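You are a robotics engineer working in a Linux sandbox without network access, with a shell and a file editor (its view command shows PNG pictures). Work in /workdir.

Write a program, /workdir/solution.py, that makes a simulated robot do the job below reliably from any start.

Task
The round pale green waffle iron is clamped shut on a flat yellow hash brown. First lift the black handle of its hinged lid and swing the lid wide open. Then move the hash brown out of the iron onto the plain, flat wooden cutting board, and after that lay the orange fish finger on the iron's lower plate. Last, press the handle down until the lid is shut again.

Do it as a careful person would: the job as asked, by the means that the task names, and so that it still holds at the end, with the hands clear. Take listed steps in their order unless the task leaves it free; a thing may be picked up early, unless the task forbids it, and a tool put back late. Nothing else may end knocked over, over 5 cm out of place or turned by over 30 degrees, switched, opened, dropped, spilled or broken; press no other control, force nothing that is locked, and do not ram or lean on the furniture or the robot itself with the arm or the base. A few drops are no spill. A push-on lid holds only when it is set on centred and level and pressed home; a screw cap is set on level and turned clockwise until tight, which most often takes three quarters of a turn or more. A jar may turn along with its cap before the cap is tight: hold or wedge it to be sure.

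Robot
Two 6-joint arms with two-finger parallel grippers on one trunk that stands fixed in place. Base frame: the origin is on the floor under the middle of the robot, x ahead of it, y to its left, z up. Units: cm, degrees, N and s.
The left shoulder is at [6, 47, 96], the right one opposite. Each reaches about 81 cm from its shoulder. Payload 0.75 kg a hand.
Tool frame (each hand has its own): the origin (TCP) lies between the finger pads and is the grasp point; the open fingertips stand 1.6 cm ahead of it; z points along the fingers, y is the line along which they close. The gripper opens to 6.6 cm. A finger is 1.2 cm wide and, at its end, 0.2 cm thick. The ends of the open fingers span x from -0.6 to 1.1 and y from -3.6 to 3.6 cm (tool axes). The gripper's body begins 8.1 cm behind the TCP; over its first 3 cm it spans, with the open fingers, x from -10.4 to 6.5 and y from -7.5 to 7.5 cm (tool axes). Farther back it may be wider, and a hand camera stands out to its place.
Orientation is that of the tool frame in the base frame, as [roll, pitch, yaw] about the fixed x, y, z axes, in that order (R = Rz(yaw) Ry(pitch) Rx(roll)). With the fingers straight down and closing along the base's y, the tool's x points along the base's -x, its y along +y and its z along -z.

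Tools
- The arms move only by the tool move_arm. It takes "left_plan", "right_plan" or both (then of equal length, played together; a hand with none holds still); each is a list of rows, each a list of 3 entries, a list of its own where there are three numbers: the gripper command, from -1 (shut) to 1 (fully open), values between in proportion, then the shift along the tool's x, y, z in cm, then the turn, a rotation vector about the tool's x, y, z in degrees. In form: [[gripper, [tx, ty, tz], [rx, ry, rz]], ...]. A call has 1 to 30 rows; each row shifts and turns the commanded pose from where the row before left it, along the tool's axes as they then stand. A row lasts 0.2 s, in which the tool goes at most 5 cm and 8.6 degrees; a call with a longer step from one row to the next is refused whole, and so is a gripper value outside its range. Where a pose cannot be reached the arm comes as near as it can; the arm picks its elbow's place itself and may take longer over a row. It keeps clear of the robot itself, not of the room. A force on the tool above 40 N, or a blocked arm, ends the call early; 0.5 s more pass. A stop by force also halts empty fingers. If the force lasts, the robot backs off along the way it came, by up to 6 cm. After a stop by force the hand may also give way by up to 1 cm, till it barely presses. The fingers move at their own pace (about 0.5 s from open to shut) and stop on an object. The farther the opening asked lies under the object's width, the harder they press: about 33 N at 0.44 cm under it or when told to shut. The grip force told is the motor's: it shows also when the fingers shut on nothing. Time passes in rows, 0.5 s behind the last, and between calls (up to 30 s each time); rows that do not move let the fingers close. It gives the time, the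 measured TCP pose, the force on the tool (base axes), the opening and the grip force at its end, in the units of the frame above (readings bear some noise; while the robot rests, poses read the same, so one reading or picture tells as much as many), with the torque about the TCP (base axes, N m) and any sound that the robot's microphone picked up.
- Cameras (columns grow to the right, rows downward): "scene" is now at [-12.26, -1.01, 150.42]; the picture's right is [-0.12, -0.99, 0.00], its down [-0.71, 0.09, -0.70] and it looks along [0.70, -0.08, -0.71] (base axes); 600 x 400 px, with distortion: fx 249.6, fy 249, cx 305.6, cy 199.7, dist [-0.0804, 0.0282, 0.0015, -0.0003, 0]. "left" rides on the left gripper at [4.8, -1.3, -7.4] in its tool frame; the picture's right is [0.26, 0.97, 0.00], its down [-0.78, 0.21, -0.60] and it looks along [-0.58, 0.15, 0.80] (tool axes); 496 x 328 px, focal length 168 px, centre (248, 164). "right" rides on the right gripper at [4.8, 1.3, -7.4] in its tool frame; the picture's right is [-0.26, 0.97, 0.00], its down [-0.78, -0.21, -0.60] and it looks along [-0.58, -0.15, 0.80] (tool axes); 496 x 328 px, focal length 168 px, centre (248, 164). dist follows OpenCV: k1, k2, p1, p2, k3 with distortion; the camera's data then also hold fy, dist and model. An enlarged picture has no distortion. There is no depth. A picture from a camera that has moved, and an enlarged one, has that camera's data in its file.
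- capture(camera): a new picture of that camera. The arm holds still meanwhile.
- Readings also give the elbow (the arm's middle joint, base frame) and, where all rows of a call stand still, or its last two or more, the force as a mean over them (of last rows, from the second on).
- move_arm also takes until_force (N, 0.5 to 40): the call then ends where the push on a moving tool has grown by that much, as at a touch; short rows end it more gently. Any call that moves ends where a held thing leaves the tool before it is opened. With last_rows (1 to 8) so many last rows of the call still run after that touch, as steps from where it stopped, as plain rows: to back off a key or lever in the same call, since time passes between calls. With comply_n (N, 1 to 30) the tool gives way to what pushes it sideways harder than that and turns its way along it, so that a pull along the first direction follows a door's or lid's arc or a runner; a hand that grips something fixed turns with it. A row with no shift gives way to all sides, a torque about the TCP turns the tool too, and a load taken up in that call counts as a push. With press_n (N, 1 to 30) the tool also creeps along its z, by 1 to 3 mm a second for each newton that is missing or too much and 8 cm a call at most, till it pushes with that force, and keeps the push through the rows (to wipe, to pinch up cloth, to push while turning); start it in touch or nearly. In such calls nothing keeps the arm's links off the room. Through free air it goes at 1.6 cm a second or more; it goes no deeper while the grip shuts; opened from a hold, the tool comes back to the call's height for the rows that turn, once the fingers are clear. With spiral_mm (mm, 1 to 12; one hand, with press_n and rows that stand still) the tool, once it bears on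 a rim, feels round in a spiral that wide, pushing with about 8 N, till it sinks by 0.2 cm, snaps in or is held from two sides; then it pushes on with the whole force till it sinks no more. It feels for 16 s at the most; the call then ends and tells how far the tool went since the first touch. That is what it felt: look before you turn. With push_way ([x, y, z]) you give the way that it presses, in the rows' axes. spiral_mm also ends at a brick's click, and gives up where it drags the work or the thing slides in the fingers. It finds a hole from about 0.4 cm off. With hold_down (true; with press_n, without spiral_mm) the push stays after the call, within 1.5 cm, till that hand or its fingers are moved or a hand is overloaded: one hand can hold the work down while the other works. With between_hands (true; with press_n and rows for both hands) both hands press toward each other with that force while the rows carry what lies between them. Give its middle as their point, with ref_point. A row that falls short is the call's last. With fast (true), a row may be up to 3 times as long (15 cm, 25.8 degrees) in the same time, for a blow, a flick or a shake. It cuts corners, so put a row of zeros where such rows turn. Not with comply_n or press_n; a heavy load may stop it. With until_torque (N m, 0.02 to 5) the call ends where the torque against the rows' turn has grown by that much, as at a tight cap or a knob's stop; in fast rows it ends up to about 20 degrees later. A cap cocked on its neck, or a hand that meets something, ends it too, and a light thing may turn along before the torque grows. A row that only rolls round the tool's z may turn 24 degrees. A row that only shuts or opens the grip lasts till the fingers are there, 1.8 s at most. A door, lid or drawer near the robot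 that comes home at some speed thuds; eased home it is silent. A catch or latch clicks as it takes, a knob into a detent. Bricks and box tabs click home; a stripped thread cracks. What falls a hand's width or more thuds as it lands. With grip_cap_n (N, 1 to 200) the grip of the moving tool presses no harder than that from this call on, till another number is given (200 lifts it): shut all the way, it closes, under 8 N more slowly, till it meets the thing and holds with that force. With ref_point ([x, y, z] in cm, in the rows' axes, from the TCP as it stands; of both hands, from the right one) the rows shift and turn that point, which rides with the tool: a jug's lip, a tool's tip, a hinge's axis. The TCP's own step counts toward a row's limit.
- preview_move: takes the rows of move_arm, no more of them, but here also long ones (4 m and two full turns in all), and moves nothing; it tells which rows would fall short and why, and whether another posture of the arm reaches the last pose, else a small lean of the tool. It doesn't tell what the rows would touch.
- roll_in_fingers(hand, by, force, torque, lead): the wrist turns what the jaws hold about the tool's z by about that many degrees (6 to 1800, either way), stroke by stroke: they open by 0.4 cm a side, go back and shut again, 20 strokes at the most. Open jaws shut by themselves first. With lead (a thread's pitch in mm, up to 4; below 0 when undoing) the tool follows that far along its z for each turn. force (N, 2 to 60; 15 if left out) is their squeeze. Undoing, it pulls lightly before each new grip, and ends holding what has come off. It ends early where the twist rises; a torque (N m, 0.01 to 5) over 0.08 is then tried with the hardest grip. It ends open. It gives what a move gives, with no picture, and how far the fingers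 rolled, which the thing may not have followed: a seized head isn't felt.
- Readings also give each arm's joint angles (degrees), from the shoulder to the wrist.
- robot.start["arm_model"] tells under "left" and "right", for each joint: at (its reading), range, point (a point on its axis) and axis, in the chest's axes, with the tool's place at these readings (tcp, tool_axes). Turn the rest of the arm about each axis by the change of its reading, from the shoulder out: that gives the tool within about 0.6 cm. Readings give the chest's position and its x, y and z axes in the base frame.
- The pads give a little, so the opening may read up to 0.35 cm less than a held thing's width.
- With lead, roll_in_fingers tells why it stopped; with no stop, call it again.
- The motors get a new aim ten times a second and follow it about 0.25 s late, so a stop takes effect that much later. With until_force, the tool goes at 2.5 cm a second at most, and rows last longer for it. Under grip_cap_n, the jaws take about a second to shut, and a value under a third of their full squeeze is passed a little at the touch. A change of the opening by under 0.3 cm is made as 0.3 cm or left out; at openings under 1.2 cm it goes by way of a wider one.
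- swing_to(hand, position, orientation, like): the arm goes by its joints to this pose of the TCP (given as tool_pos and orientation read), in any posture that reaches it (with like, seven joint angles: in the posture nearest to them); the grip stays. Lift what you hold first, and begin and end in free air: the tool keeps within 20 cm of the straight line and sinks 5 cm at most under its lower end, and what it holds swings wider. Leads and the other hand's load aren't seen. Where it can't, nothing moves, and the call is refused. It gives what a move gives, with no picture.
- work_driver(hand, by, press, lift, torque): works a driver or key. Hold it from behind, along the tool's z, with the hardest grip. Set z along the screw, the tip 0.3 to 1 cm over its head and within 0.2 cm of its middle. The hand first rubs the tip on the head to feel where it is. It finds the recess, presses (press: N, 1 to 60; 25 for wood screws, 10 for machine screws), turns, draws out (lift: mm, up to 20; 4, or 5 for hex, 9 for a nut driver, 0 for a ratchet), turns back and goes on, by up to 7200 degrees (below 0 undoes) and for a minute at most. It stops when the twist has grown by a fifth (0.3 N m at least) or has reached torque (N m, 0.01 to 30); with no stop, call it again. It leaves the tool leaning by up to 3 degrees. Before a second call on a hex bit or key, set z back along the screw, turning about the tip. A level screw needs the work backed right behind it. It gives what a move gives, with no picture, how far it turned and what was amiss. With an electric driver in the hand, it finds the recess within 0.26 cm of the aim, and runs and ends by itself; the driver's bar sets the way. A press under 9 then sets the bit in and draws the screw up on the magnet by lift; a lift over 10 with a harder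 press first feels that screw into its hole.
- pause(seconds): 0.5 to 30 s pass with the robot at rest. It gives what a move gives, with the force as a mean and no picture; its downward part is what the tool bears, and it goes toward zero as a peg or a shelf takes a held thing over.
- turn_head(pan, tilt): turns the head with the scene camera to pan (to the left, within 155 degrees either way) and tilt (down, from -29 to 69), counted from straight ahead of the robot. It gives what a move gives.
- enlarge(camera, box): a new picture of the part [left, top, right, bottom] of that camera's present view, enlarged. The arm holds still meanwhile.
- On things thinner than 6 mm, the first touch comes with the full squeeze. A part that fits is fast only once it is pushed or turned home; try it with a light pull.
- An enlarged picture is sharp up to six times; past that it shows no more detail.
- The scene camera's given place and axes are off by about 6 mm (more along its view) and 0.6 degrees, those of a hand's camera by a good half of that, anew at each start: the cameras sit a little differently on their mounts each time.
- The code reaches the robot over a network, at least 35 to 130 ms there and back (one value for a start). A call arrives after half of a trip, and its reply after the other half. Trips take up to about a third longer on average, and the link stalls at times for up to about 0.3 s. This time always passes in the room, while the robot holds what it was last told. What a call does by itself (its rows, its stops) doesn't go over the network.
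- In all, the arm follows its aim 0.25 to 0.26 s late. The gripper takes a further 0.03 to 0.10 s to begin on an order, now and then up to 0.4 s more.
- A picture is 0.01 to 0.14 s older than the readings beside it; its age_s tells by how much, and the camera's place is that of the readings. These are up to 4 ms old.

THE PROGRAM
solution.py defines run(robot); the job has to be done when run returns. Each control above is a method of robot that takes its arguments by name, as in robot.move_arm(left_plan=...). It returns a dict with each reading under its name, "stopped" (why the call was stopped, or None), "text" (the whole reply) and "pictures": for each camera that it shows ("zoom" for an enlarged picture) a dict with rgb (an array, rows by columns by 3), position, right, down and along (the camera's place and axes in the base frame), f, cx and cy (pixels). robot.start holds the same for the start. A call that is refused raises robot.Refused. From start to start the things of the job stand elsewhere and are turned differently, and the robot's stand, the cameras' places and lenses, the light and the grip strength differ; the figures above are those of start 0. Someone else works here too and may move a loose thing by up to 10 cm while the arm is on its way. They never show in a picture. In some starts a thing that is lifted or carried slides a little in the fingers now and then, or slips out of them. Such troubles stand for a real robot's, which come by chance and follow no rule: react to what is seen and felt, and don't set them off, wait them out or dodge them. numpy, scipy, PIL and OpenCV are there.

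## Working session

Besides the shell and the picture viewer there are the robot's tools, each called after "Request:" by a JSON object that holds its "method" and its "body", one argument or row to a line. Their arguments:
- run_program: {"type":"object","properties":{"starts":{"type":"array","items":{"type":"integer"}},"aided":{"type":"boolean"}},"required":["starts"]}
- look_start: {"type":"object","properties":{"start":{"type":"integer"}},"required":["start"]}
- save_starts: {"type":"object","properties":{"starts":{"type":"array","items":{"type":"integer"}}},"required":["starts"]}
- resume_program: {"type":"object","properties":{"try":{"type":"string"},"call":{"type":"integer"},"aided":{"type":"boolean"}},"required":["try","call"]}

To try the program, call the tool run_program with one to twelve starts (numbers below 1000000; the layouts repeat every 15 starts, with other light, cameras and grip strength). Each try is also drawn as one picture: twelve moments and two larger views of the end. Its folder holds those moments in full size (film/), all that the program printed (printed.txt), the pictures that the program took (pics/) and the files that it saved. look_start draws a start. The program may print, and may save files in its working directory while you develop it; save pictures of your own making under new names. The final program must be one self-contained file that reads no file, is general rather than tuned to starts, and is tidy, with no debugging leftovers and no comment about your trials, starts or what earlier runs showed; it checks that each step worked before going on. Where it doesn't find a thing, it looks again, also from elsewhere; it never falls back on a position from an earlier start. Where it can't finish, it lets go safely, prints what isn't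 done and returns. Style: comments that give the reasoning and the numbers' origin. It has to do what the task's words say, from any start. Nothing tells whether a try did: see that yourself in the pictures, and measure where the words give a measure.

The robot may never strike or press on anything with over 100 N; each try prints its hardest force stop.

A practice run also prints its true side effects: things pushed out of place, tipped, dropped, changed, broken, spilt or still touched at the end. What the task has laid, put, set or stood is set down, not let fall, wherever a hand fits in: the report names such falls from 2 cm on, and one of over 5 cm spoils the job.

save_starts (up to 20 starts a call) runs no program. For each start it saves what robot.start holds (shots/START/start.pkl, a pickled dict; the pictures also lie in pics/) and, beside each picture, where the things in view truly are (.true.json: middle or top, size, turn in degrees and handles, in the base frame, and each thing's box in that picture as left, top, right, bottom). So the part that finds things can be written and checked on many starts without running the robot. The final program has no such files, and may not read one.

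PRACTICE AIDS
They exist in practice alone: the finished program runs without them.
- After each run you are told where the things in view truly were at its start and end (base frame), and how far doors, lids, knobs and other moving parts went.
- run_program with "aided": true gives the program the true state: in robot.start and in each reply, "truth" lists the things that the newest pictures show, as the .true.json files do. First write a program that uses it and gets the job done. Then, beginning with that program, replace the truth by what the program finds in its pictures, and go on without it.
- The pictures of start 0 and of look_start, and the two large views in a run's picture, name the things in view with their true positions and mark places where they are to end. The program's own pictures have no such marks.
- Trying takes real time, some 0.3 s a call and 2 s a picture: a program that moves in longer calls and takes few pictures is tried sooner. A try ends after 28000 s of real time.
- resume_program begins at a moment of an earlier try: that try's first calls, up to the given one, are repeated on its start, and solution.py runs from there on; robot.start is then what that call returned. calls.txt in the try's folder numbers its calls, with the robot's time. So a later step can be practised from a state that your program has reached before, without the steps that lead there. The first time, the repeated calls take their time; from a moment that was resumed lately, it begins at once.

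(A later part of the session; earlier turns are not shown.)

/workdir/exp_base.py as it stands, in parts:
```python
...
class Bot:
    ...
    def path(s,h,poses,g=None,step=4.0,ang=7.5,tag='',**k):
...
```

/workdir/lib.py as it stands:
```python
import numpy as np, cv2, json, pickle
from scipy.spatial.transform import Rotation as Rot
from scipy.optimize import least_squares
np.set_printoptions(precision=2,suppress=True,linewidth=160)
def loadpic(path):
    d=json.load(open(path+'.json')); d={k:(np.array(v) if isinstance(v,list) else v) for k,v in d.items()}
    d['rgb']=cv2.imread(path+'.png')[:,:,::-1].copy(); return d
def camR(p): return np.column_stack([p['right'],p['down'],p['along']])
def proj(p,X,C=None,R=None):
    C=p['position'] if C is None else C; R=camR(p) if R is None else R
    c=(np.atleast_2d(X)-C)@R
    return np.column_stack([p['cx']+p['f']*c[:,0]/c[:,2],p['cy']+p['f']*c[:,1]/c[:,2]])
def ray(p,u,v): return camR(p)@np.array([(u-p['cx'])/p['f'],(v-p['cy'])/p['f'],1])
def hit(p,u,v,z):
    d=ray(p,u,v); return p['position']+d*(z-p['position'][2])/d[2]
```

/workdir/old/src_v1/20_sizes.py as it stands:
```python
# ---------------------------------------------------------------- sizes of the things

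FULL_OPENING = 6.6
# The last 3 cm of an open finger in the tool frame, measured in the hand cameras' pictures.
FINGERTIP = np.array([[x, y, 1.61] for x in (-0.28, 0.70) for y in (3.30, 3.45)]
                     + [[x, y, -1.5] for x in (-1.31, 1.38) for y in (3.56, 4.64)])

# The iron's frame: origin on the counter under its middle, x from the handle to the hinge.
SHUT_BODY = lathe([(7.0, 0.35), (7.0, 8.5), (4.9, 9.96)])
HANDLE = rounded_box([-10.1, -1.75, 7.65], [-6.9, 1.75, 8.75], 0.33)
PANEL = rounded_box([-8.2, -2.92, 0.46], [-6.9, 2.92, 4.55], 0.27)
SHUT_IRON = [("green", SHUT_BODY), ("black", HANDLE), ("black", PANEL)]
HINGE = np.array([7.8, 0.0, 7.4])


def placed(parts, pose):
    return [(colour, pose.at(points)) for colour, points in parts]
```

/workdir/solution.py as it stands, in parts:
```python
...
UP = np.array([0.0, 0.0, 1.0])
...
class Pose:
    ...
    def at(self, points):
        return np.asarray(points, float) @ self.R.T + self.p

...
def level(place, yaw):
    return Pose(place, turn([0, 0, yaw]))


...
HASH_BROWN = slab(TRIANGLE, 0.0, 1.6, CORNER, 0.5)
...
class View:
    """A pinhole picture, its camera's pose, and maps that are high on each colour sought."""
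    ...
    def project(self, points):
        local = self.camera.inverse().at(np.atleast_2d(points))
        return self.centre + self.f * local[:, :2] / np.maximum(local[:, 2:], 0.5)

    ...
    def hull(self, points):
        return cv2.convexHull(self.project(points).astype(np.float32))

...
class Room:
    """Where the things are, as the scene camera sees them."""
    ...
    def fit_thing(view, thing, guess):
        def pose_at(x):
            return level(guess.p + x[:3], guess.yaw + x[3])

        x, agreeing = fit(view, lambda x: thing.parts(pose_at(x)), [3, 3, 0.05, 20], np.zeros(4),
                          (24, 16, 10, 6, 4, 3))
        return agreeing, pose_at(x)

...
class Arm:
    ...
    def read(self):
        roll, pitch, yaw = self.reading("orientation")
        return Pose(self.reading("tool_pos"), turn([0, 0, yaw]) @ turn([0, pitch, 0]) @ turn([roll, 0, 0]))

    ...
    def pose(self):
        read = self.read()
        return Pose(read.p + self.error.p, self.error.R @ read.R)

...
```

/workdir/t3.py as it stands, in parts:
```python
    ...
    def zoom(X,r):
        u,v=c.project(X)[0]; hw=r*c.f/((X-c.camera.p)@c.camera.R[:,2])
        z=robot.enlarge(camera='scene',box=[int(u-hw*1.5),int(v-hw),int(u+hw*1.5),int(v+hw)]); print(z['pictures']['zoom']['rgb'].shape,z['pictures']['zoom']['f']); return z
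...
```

View /workdir/tmp/m.png

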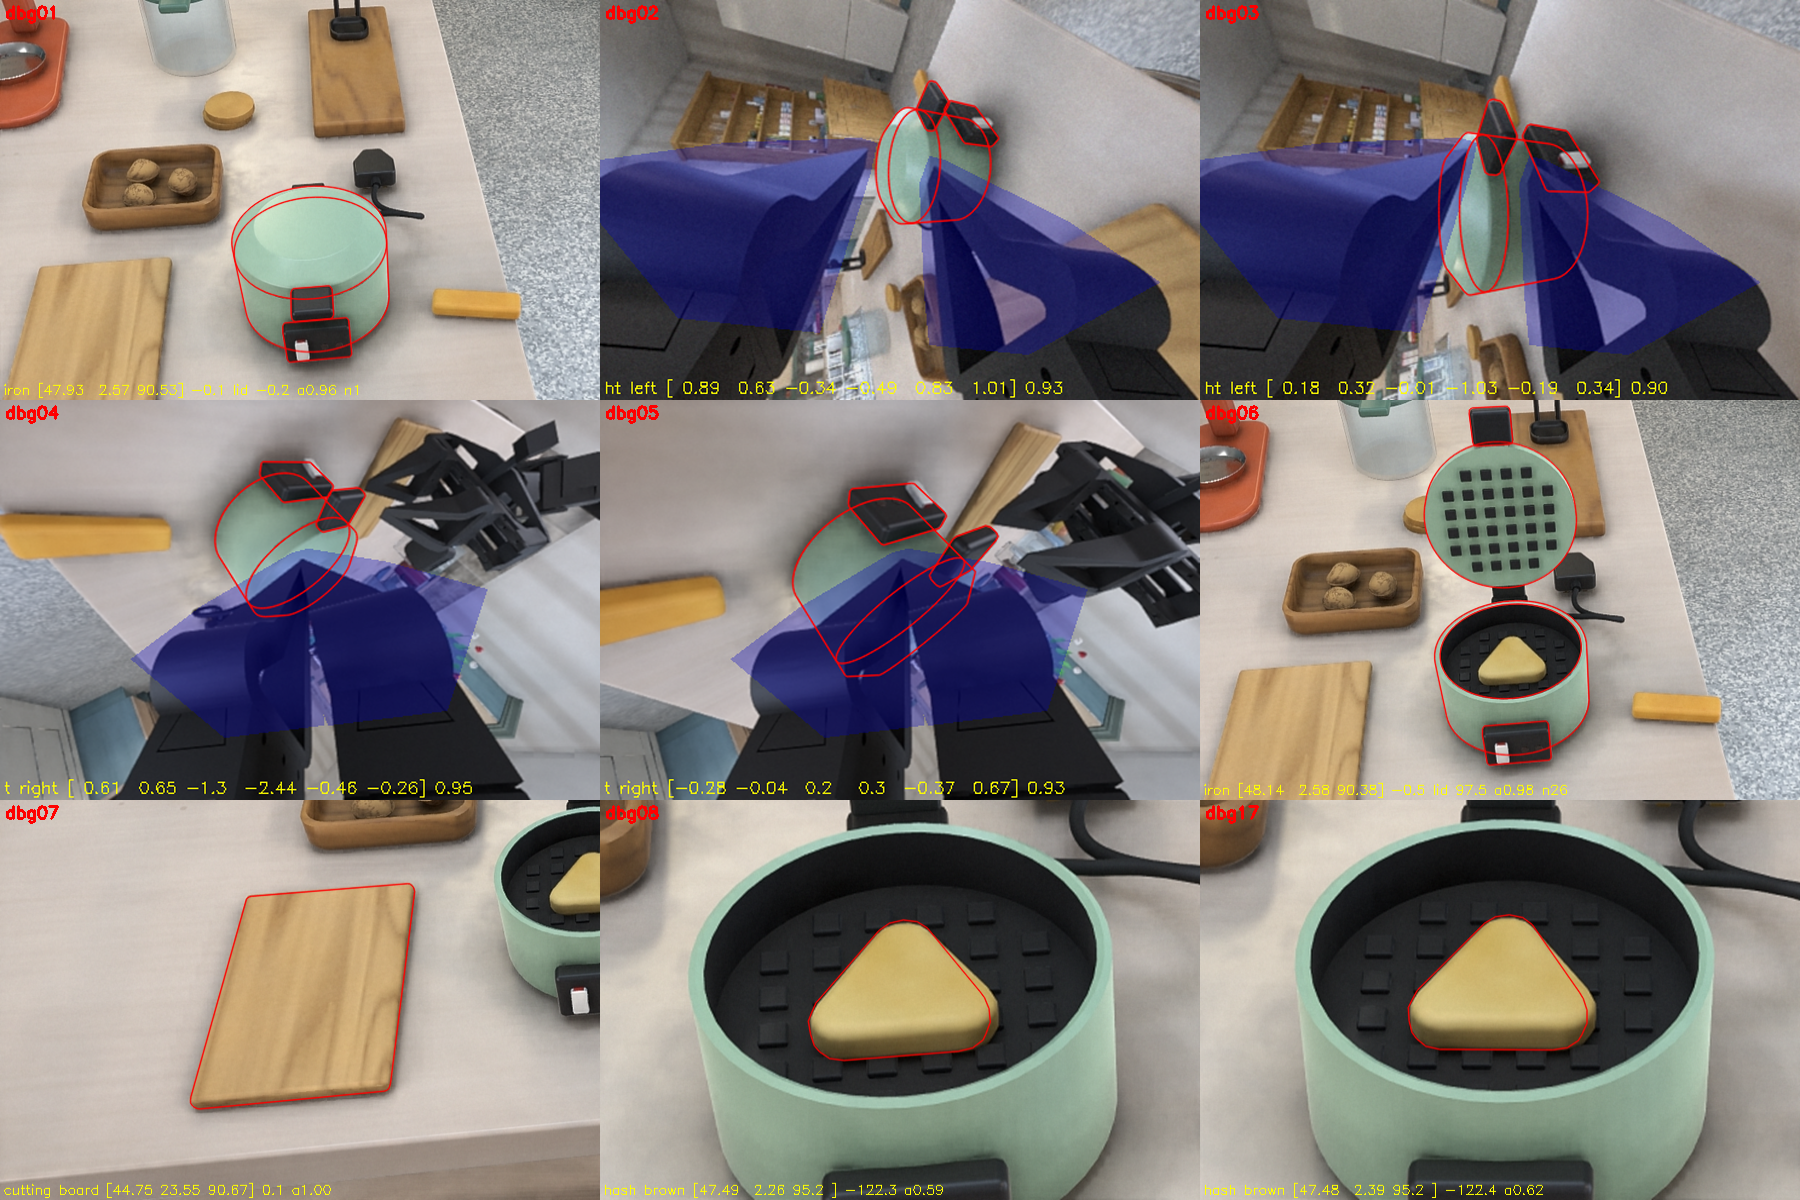

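```bash
cd /workdir && ls runs/012_start0/pics | grep zoom.png | tr '\n' ' '; cat > tmp/thb.py <<'EOF'
import sys; sys.path.insert(0,'/workdir')
exec(open('solution.py').read())
from lib import loadpic
import glob
fs=sorted(glob.glob('runs/012_start0/pics/*zoom.png'))
room=Room(None); hb=room.hash_brown; ims=[]
for f,p in ((fs[3],[47.9,2.5,95.2]),(fs[-3],[47.9,2.5,95.2]),('runs/008_start9/pics/064_zoom.png',[52.3,-3,95.8])):
    v=View(loadpic(f[:-4])); ag,pose=room.fit_thing(v,hb,level(p,0)); print(f,ag,pose.p,pose.yaw)
    c=v.project(pose.p+UP)[0].astype(int); x0,y0=c-[120,100]
    for m in (v.rgb[:,:,::-1],cv2.cvtColor(np.clip(v.maps['yellow']*400,0,255).astype(np.uint8),cv2.COLOR_GRAY2BGR)):
        im=cv2.resize(m[y0:y0+190,x0:x0+240],None,fx=2.5,fy=2.5,interpolation=cv2.INTER_CUBIC).copy()
        cv2.polylines(im,[(((v.hull(pose.at(HASH_BROWN))-[x0,y0]+.5)*2.5-.5)*16).astype(np.int32)],True,(0,0,255),1,cv2.LINE_AA,4); ims.append(im)
cv2.imwrite('tmp/m.png',np.vstack([np.hstack(ims[0::2]),np.hstack(ims[1::2])]))
EOF
python3 tmp/thb.py
```

```text
002_zoom.png 045_zoom.png 047_zoom.png 049_zoom.png 050_zoom.png 051_zoom.png 054_zoom.png 055_zoom.png 056_zoom.png 059_zoom.png 060_zoom.png 061_zoom.png 064_zoom.png 065_zoom.png 066_zoom.png runs/012_start0/pics/049_zoom.png 0.42105263157894735 [48.15  2.63 95.32] 0.3663090104038027
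runs/012_start0/pics/064_zoom.png 0.4260355029585799 [48.15  2.76 95.32] 0.23295464067544747
runs/008_start9/pics/064_zoom.png 0.6615384615384615 [51.22 -2.86 95.87] -0.7492045183378226
```

View /workdir/tmp/m.png

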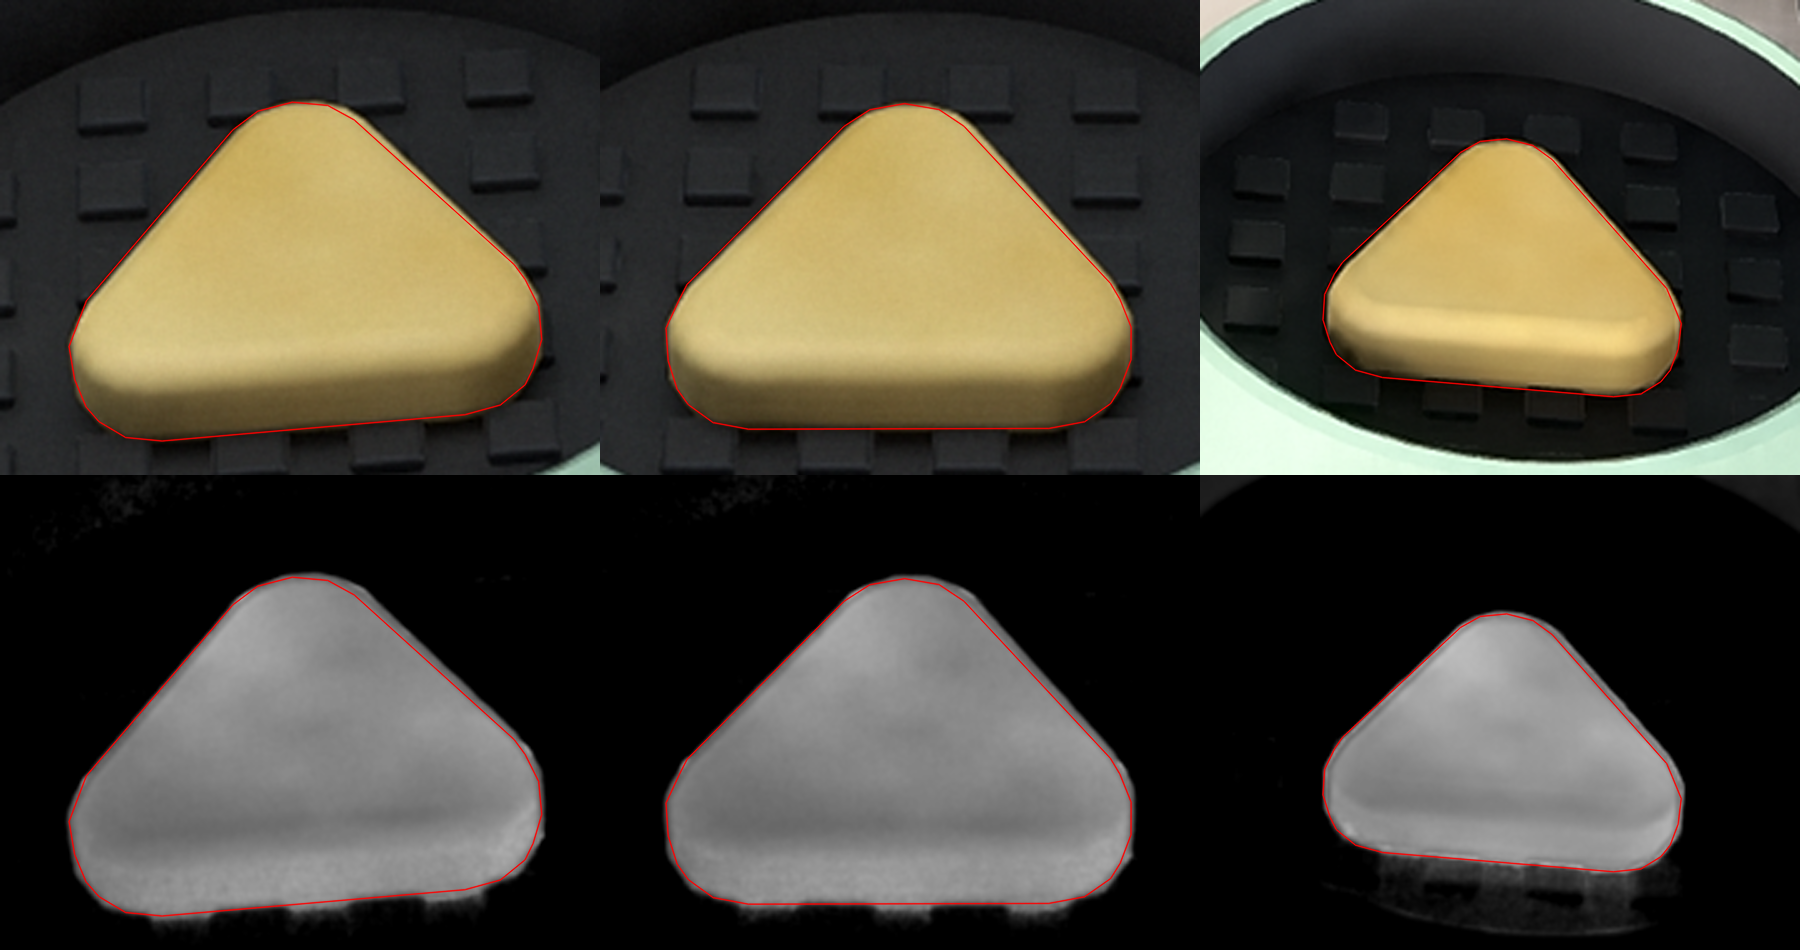

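```bash
cd /workdir && ls && cat build.sh && wc -l src/* && cat src/10_geom.py src/20_sizes.py
```

```text
build.sh
cal_fing.py
cal_iron.py
core.py
exp_base.py
geo.py
lib.py
mont.py
old
pics
runs
shots
solution.py
src
start0
t1.py
t2.py
t3.py
tmp
vis0.py
#!/bin/sh
cd /workdir; cat src/10_geom.py src/20_sizes.py src/30_vision.py src/40_room.py src/50_arm.py src/60_job.py src/dbg.py > solution.py
   93 src/10_geom.py
   62 src/20_sizes.py
  163 src/30_vision.py
  161 src/40_room.py
  163 src/50_arm.py
  237 src/60_job.py
   33 src/dbg.py
  912 total
from itertools import product

import cv2
import numpy as np

UP = np.array([0.0, 0.0, 1.0])
FINGERS_DOWN = np.diag([-1.0, 1.0, -1.0])


# ---------------------------------------------------------------- geometry

def turn(vector):
    """Rotation matrix of a rotation vector in degrees."""
    return cv2.Rodrigues(np.radians(np.asarray(vector, float)))[0]


def turn_vector(matrix):
    return np.degrees(cv2.Rodrigues(matrix)[0][:, 0])


def attitude(heading, lean):
    """Tool axes with the fingers leant from straight down toward a heading; they close level."""
    return turn([0, 0, heading]) @ turn([0, -lean, 0]) @ FINGERS_DOWN


def heading_of(vector):
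    return np.degrees(np.arctan2(vector[1], vector[0]))


def wrap(angle, period=360.0):
    return (angle + period / 2) % period - period / 2


class Pose:
    """A place p and axes R (as columns)."""

    def __init__(self, p, R):
        self.p, self.R = np.array(p, float), R

    def __matmul__(self, other):
        return Pose(self.at(other.p), self.R @ other.R)

    def at(self, points):
        return np.asarray(points, float) @ self.R.T + self.p

    def inverse(self):
        return Pose(-self.R.T @ self.p, self.R.T)

    def shifted(self, shift):
        return Pose(self.p + shift, self.R)

    def raised(self, height):
        return self.shifted(height * UP)

    def backed(self, distance):
        return self.shifted(-distance * self.R[:, 2])

    def toward(self, other, cm, degrees):
        """Evenly spaced poses up to the other one, no further apart than given."""
        shift, spin = other.p - self.p, turn_vector(self.R.T @ other.R)
        n = int(max(np.linalg.norm(shift) / cm, np.linalg.norm(spin) / degrees)) + 1
        return [Pose(self.p + shift * k / n, self.R @ turn(spin * k / n)) for k in range(1, n + 1)]

    @property
    def yaw(self):
        return heading_of(self.R[:, 0])


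def level(place, yaw):
    return Pose(place, turn([0, 0, yaw]))


def slab(corners, bottom, top, corner, edge):
    """Points whose convex hull is a flat body; its corners, given by their middles, and its
    edges are rounded with these radii."""
    profile = [(corner - edge + edge * np.cos(e), z) for e in np.radians([0, 45, 90])
               for z in (bottom + edge - edge * np.sin(e), top - edge + edge * np.sin(e))]
    return np.vstack([lathe(profile, 30) + [x, y, 0] for x, y in corners])


def brick(low, high, radius):
    corners = [(x, y) for x in (low[0] + radius, high[0] - radius)
               for y in (low[1] + radius, high[1] - radius)]
    return slab(corners, low[2], high[2], radius, radius)


def lathe(profile, step=5):
    """Points on level circles, one for each (radius, height)."""
    a = np.radians(np.arange(0, 360, step))
    return np.vstack([np.column_stack([r * np.cos(a), r * np.sin(a), np.full(len(a), z)])
                      for r, z in profile])


# ---------------------------------------------------------------- sizes (cm)

FULL_OPENING = 6.6
# Cuts through a finger, measured in the hand cameras' pictures: the tool's z, the span in x, and
# the span in y from the pad's plane outward. The last two are the finger's holder.
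FINGER = np.array([[1.6, -0.3, 0.7, 0.0, 0.15], [-1.5, -1.31, 1.38, 0.26, 1.34],
                   [-3.4, -2.0, 1.9, 0.4, 2.3], [-5.0, -2.0, 1.9, 0.4, 3.4], [-8.1, -2.0, 1.9, 0.4, 3.6]])
PAD = np.array([0.2, 0.0, 0.9])         # the middle of the pads' last 1.4 cm, which take flat food

# The things, measured in enlarged pictures. Each has its origin under its middle, on what bears
# it; the iron's x runs from the handle to the hinge.
RADIUS, WELL_RADIUS, PLATE, RIM = 7.0, 6.5, 4.8, 7.15
HINGE = np.array([7.8, 0.0, 7.4])
BASE = lathe([(RADIUS, 0.35), (RADIUS, RIM)])
WELL = lathe([(WELL_RADIUS, RIM)])
PANEL = brick([-8.2, -2.92, 0.46], [-6.9, 2.92, 4.55], 0.27)
LID = lathe([(RADIUS, RIM + 0.1), (RADIUS, 8.5), (4.9, 9.96)])
HANDLE = brick([-10.1, -1.75, 7.65], [-6.9, 1.75, 8.75], 0.33)
BOARD = brick([-10.0, -6.5, 0.0], [10.0, 6.5, 1.2], 0.48)
FISH_FINGER = brick([-4.25, -1.3, 0.0], [4.25, 1.3, 1.6], 0.5)
TRIANGLE, CORNER = np.array([[1.6, 0.0], [-1.6, 2.0], [-1.6, -2.0]]), 1.1
HASH_BROWN = slab(TRIANGLE, 0.0, 1.6, CORNER, 0.5)


def finger(opening, side, cuts=FINGER, margin=0.0):
    """The corners of one finger's cuts in the tool frame, grown by a margin."""
    return np.array([[x, side * (opening / 2 + y), z + margin] for z, x0, x1, y0, y1 in cuts
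                     for x in (x0 - margin, x1 + margin) for y in (y0 - margin, y1 + margin)])


def hand_points(opening):
    """Points on the fingers' edges and in the rail, the mount, the camera and the wrist behind."""
    cuts = np.column_stack([np.interp(np.arange(-1.6, 8.1, 0.4), -FINGER[:, 0], each) for each in FINGER.T])
    blocks = (([-2.8, -7.5, -11.5], [2.8, 7.5, -8.1]), ([-10.4, -2.3, -13.0], [-2.0, 2.3, -8.1]),
              ([3.5, -2.6, -10.0], [6.2, 2.6, -6.8]), ([-4.5, -4.5, -24.0], [4.5, 4.5, -12.0]))
    return np.vstack([finger(opening, side, cuts) for side in (1, -1)]
                     + [list(product(*np.linspace(low, high, 6).T)) for low, high in blocks])


def across_triangle(k):
    """The hash brown is held between a corner and the side opposite: middle, side's heading, width."""
    corner, a, b = np.roll(TRIANGLE, k, axis=0)
    foot = a + (b - a) * ((corner - a) @ (b - a)) / ((b - a) @ (b - a))
    return (corner + foot) / 2, heading_of(b - a), np.linalg.norm(corner - foot) + 2 * CORNER


def lid_at(angle):
    """The lid's frame in the iron's."""
    R = turn([0, angle, 0])
    return Pose(HINGE - R @ HINGE, R)


def iron_parts(angle, with_well):
    lid = lid_at(angle)
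    parts = [("green", BASE), ("green", lid.at(LID)), ("black", lid.at(HANDLE)), ("black", PANEL)]
    return parts + [("black", WELL)] if with_well else parts


def placed(parts, pose):
    return [(colour, pose.at(points)) for colour, points in parts]
```

```bash
cd /workdir && cat src/30_vision.py src/40_room.py
```

```text
# ---------------------------------------------------------------- pictures

class View:
    """A pinhole picture, its camera's pose, and maps that are high on each colour sought."""

    def __init__(self, picture):
        self.f, self.centre = picture["f"], np.array([picture["cx"], picture["cy"]])
        self.camera = Pose(picture["position"],
                           np.column_stack([picture[k] for k in ("right", "down", "along")]))
        self.rgb = picture["rgb"]
        self.lens = np.array([[self.f, 0, self.centre[0]], [0, self.f, self.centre[1]], [0, 0, 1]])
        self.distortion = np.array(picture.get("dist", np.zeros(5)), float)
        if self.distortion.any():
            self.rgb = cv2.undistort(self.rgb, self.lens, self.distortion)
        r, g, b = cv2.split(cv2.GaussianBlur(self.rgb.astype(np.float32), (0, 0), 0.7))
        total = r + g + b + 40          # the 40 keeps the grain of dark pixels from passing as colour
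        self.maps = {"black": -(r + g + b) / 765,
                     "green": np.clip(8 * (g - r) / total, -0.3, 0.3),
                     "yellow": 2 * (r - b) / total}
        self.hidden = np.zeros(r.shape, np.uint8)

    def project(self, points):
        local = self.camera.inverse().at(np.atleast_2d(points))
        return self.centre + self.f * local[:, :2] / np.maximum(local[:, 2:], 0.5)

    def ray(self, pixel):
        """The way to a pixel, scaled to one cm of depth."""
        return self.camera.R @ np.r_[(pixel - self.centre) / self.f, 1]

    def depth(self, point):
        return (point - self.camera.p) @ self.camera.R[:, 2]

    def on_level(self, pixel, z):
        ray = self.ray(pixel)
        return self.camera.p + ray * (z - self.camera.p[2]) / min(ray[2], -1e-3)

    def hull(self, points):
        return cv2.convexHull(self.project(points).astype(np.float32))

    def silhouette(self, points, grow=0):
        mask, hull = np.zeros_like(self.hidden), np.rint(self.hull(points)).astype(np.int32)
        cv2.fillConvexPoly(mask, hull, 1)
        if grow:
            cv2.polylines(mask, [hull], True, 1, 2 * grow + 1)
        return mask

    def outline(self, points):
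        """Stations three pixels apart on a convex body's outline: a function that gives them from
        the body's points, wherever these are, and their outward normals in the picture."""
        pixels = self.project(points)
        a = cv2.convexHull(pixels.astype(np.float32), returnPoints=False)[:, 0]
        b = np.roll(a, -1)
        sides = pixels[b] - pixels[a]
        lengths = np.linalg.norm(sides, axis=1) + 1e-9
        run = np.r_[0, np.cumsum(lengths)]
        stations = np.arange(0, run[-1], max(3.0, run[-1] / 400))
        k = np.searchsorted(run, stations, "right") - 1
        share = ((stations - run[k]) / lengths[k])[:, None]
        return (lambda moved: moved[a[k]] * (1 - share) + moved[b[k]] * share,
                sides[k, ::-1] * [1, -1] / lengths[k, None])

    def edges(self, colour, pixels, normals, reach):
        """Along each normal, the pixel where the colour ends, and whether it clearly does."""
        offsets = np.arange(-reach - 3, reach + 4, dtype=np.float32)
        lines = (pixels[:, None] + normals[:, None] * offsets[:, None]).astype(np.float32)
        profile = cv2.remap(self.maps[colour], lines[..., 0], lines[..., 1], cv2.INTER_LINEAR,
                            borderMode=cv2.BORDER_REPLICATE)
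        drop = cv2.filter2D(profile, -1, np.array([[1, 2, 0, -2, -1]], np.float32) / 3)
        nearness = np.exp(-0.5 * (offsets / reach) ** 2) * (np.abs(offsets) <= reach)
        k, rows = np.argmax(drop * nearness, axis=1).clip(1, len(offsets) - 2), np.arange(len(pixels))
        before, peak, after = (drop[rows, k + d] for d in (-1, 0, 1))
        fine = np.clip(0.5 * (before - after) / np.minimum(before - 2 * peak + after, -1e-6), -1, 1)
        return pixels + normals * (offsets[k] + fine)[:, None], peak > 0.06

    def clear_at(self, pixels, covered):
        column, row = np.rint(pixels).astype(int).T
        rows, columns = covered.shape
        inside = (column > 2) & (column < columns - 3) & (row > 2) & (row < rows - 3)
        return inside & (covered[row.clip(0, rows - 1), column.clip(0, columns - 1)] == 0)

    def covers(self, parts):
        """For each part, where its outline cannot be seen: parts of one colour merge, and the
        black ones stand in front."""
        masks = [self.silhouette(points, 2) for _, points in parts]
        return [self.hidden + sum(mask for j, (mask, (other, _)) in enumerate(zip(masks, parts))
                                  if j != i and other in (colour, "black"))
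                for i, (colour, _) in enumerate(parts)]

    def patches(self, colour):
        """Outlines of the patches of a colour. The light differs, so several thresholds are tried."""
        for threshold in np.arange(0.06, self.maps[colour].max(), 0.05):
            mask = (self.maps[colour] > threshold).astype(np.uint8)
            for contour in cv2.findContours(mask, cv2.RETR_LIST, cv2.CHAIN_APPROX_SIMPLE)[0]:
                if cv2.contourArea(contour) > 40:
                    yield contour.astype(np.float32)


def fit(view, parts_at, doubt, start, reaches=(12, 8, 6, 4, 3, 3)):
    """Lays the outlines of convex parts on the picture's edges, seeking ever fewer pixels away.

    parts_at(x) gives the parts as (colour, points) for the unknowns x; doubt is how far each of
    these is expected from zero. Returns x and the share of the visible outline that is on an edge.
    """
    x, doubt, agreeing = np.array(start, float), np.array(doubt, float), 0.0
    for reach in reaches:
        parts, found, visible = parts_at(x), [], 0
        for (colour, points), covered in zip(parts, view.covers(parts)):
            stations, normals = view.outline(points)
            pixels = view.project(stations(points))
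            edges, sharp = view.edges(colour, pixels, normals, reach)
            clear = view.clear_at(pixels, covered)
            visible += clear.sum()
            found.append((stations, edges, normals, clear & sharp))

        def misses(x):
            return np.concatenate([((view.project(stations(points)) - edges) * normals).sum(axis=1)[use]
                                   for (stations, edges, normals, use), (_, points) in zip(found, parts_at(x))])

        if len(misses(x)) < 20:
            return x, 0.0
        slopes = np.array([misses(x + 1e-3 * e) - misses(x) for e in np.eye(len(x))]) / 1e-3
        for _ in range(4):              # Gauss-Newton steps; stray edges get little weight
            miss = misses(x)
            weighted = slopes / (1 + (4 * miss / reach) ** 2)
            x = x - np.linalg.solve(weighted @ slopes.T + np.diag(doubt ** -2),
                                    weighted @ miss + x / doubt ** 2)
        agreeing = (np.abs(misses(x)) < 1.3).sum() / visible
    return x, agreeing


def nudged(pose, x):
    """The pose shifted by x[:3] and turned in place by x[3:]."""
    return Pose(pose.p + x[:3], turn(x[3:]) @ pose.R)


def best_shift(view, parts, reach):
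    """The shift in cm, across the view, that lays the parts' silhouettes best on their colours."""
    score = np.zeros((2 * reach + 1,) * 2, np.float32)
    for (colour, points), covered in zip(parts, view.covers(parts)):
        inside = view.silhouette(points)
        outer = (view.silhouette(points, 4) - inside) * (covered == 0)
        inner = (inside - cv2.erode(inside, np.ones((9, 9)))) * (covered == 0)
        if inner.any() and outer.any():
            stencil = (inner / inner.sum() - outer / outer.sum()).astype(np.float32)
            padded = cv2.copyMakeBorder(view.maps[colour], *[reach] * 4, cv2.BORDER_REPLICATE)
            score += cv2.matchTemplate(padded, stencil, cv2.TM_CCORR)
    shift = np.array(cv2.minMaxLoc(score)[3]) - reach
    middle = np.vstack([points for _, points in parts]).mean(axis=0)
    return view.camera.R[:, :2] @ shift * view.depth(middle) / view.f


def likeness(patch, hull):
    """Common area over joint area of a patch and a convex outline."""
    own = cv2.convexHull(patch)
    common = cv2.intersectConvexConvex(own, hull)[0] * cv2.contourArea(patch) / cv2.contourArea(own)
    return common / (cv2.contourArea(patch) + cv2.contourArea(hull) - common)


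def middle_of(patch):
    moments = cv2.moments(cv2.convexHull(patch))
    return np.array([moments["m10"], moments["m01"]]) / moments["m00"]


# ---------------------------------------------------------------- finding the things

class Missed(Exception):
    """A try at a step went wrong; the text says how."""


class Unfinished(Exception):
    """A step cannot be done; the text says why."""


class Thing:
    """A flat thing that lies on the counter, the board or the iron's plate."""

    def __init__(self, name, colour, points, yaws, holds=()):
        self.name, self.colour, self.points, self.yaws, self.holds = name, colour, points, yaws, holds
        self.height = points[:, 2].max()
        self.pose = None

    def parts(self, pose=None):
        return placed([(self.colour, self.points)], pose or self.pose)


class Room:
    """Where the things are, as the scene camera sees them."""

    def __init__(self, robot):
        self.robot = robot
        self.iron, self.lid = None, 0.0
        self.board = Thing("cutting board", "yellow", BOARD, range(0, 180, 15))
        self.hash_brown = Thing("hash brown", "yellow", HASH_BROWN, range(0, 360, 30),
                                [across_triangle(k) for k in range(3)])
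        self.fish_finger = Thing("fish finger", "yellow", FISH_FINGER, range(0, 180, 15),
                                 [((x, 0.0), 0.0, 2.6) for x in (0.0, -1.2, 1.2)])

    def iron_parts(self):
        return placed(iron_parts(self.lid, self.lid > 60), self.iron)

    def overviews(self):
        """Scene pictures: first as the head stands, then with it turned."""
        yield View(self.robot.capture(camera="scene")["pictures"]["scene"])
        for pan in (25, -25, 0):
            self.robot.turn_head(pan=pan, tilt=42)
            yield View(self.robot.capture(camera="scene")["pictures"]["scene"])

    def closeup(self, overview, middle, radius):
        """An enlarged picture of this many cm round a place."""
        local = overview.camera.inverse().at([middle])
        pixel = cv2.projectPoints(local, np.zeros(3), np.zeros(3), overview.lens, overview.distortion)[0][0, 0]
        half, size = np.array([1.5, 1.0]) * radius * overview.f / local[0, 2], overview.hidden.shape[::-1]
        half = np.minimum(half, np.array(size) / 2 - 1)
        pixel = np.clip(pixel, half, size - half - 1)
        box = np.r_[pixel - half, pixel + half].astype(int).tolist()
        return View(self.robot.enlarge(camera="scene", box=box)["pictures"]["zoom"])

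    def find_iron(self):
        """Finds the iron's pose, and with it the counter's height, and the lid's angle."""
        for overview in self.overviews():
            for guess in ([self.iron] if self.iron else []) + self.iron_guesses(overview):
                view = self.closeup(overview, guess.p + 12 * UP, 17)
                fits = [self.fit_iron(view, level(guess.p, guess.yaw), self.lid)]
                if fits[0][0] < 0.8:
                    fits += [self.fit_iron(view, level(guess.p, guess.yaw + by), angle)
                             for by in (0, 25, -25, 50, -50) for angle in (0, 20, 45, 70, 95)]
                agreeing, pose, angle = max(fits, key=lambda each: each[0])
                DBG(view, placed(iron_parts(angle, angle > 60), pose), f"iron {pose.p} {pose.yaw:.1f} lid {angle:.1f} a{agreeing:.2f} n{len(fits)}")
                if agreeing > 0.65:
                    self.iron, self.lid = pose, angle
                    return
        raise Unfinished("the waffle iron is not to be seen")

    @staticmethod
    def iron_guesses(view):
        """Places for green patches that look like the iron's body; their size tells the distance."""
        body, guesses = np.vstack([BASE, LID]) - 5 * UP, []
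        for patch in view.patches("green"):
            ray = view.ray(middle_of(patch))
            at_one_metre = view.hull(body + view.camera.p + 100 * ray)
            depth = 100 * np.sqrt(cv2.contourArea(at_one_metre) / cv2.contourArea(cv2.convexHull(patch)))
            place = view.camera.p + depth * ray
            if np.linalg.norm(place - view.camera.p) < 150:
                guesses.append((likeness(patch, view.hull(body + place)), level(place - 5 * UP, 0)))
        return best_few(guesses)

    @staticmethod
    def fit_iron(view, guess, angle):
        def parts_at(x):
            return placed(iron_parts(angle + x[4], angle > 60), level(guess.p + x[:3], guess.yaw + x[3]))

        start = np.r_[best_shift(view, parts_at(np.zeros(5)), 50), 0, 0]
        x, agreeing = fit(view, parts_at, [5, 5, 5, 20, 10], start, (24, 18, 12, 8, 6, 4, 3, 3))
        return agreeing, level(guess.p + x[:3], guess.yaw + x[3]), angle + x[4]

    def in_well(self, place):
        return np.linalg.norm((place - self.iron.p)[:2]) < WELL_RADIUS

    def over_board(self, points):
        return (np.abs(self.board.pose.inverse().at(points)[..., :2]) < BOARD.max(axis=0)[:2]).all()

    def place_at(self, view, pixel, thing):
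        """Where a thing seen at this pixel lies: on the plate, on the board or on the counter."""
        on_plate, on_board, on_counter = (
            view.on_level(pixel, self.iron.p[2] + height + thing.height / 2) - thing.height / 2 * UP
            for height in (PLATE, self.board.height, 0))
        if thing is self.board:
            return on_counter
        return on_plate if self.in_well(on_plate) else on_board if self.over_board(on_board) else on_counter

    def spot(self, thing, view, enlarged):
        """Looks for a thing in a picture and takes its pose from there; False if it is not seen."""
        guesses = []
        for patch in view.patches(thing.colour):
            place = self.place_at(view, middle_of(patch), thing)
            size = cv2.contourArea(patch) / cv2.contourArea(view.hull(thing.points + place))
            if 0.4 < size < 2 and np.linalg.norm(place[:2]) < 100:
                poses = [level(place, yaw) for yaw in thing.yaws]
                guesses += [(likeness(patch, view.hull(pose.at(thing.points))), pose) for pose in poses]
        for guess in best_few(guesses):
            close = self.closeup(view, guess.p, np.ptp(thing.points[:, 0]) / 2 + 4) if enlarged else view
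            fits = [self.fit_thing(close, thing, level(guess.p, yaw)) for yaw in thing.yaws]
            agreeing, pose = max(fits, key=lambda each: each[0])
            DBG(close, thing.parts(pose), f"{thing.name} {pose.p} {pose.yaw:.1f} a{agreeing:.2f}")
            if agreeing > 0.7:
                thing.pose = pose
                return True
        return False

    @staticmethod
    def fit_thing(view, thing, guess):
        def pose_at(x):
            return level(guess.p + x[:3], guess.yaw + x[3])

        x, agreeing = fit(view, lambda x: thing.parts(pose_at(x)), [3, 3, 0.05, 20], np.zeros(4),
                          (24, 16, 10, 6, 4, 3))
        return agreeing, pose_at(x)

    def clearance(self, points):
        """The least distance of these points from the iron's wall, panel, lid and handle."""
        def gap(points, low, high):
            beyond = np.maximum(low - points, points - high)
            return (np.linalg.norm(beyond.clip(0), axis=1) + beyond.max(axis=1).clip(None, 0)).min()

        def round_about(points):
            return np.column_stack([np.hypot(points[:, 0], points[:, 1]), points[:, 2]])

        by_base = self.iron.inverse().at(points)
        by_lid = lid_at(self.lid).inverse().at(by_base)
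        return min(gap(round_about(by_base), [WELL_RADIUS, 0], [RADIUS, RIM]),
                   gap(round_about(by_lid), [-RADIUS, RIM - 0.2], [RADIUS, LID[:, 2].max()]),
                   gap(by_base, PANEL.min(axis=0), PANEL.max(axis=0)),
                   gap(by_lid, HANDLE.min(axis=0), HANDLE.max(axis=0)))


def best_few(guesses):
    """Of (likeness, pose) the three likeliest poses that are alike enough and lie apart."""
    kept = []
    for alike, pose in sorted(guesses, key=lambda each: -each[0]):
        if alike > 0.5 and all(np.linalg.norm(pose.p - other.p) > 4 for other in kept):
            kept.append(pose)
    return kept[:3]
```

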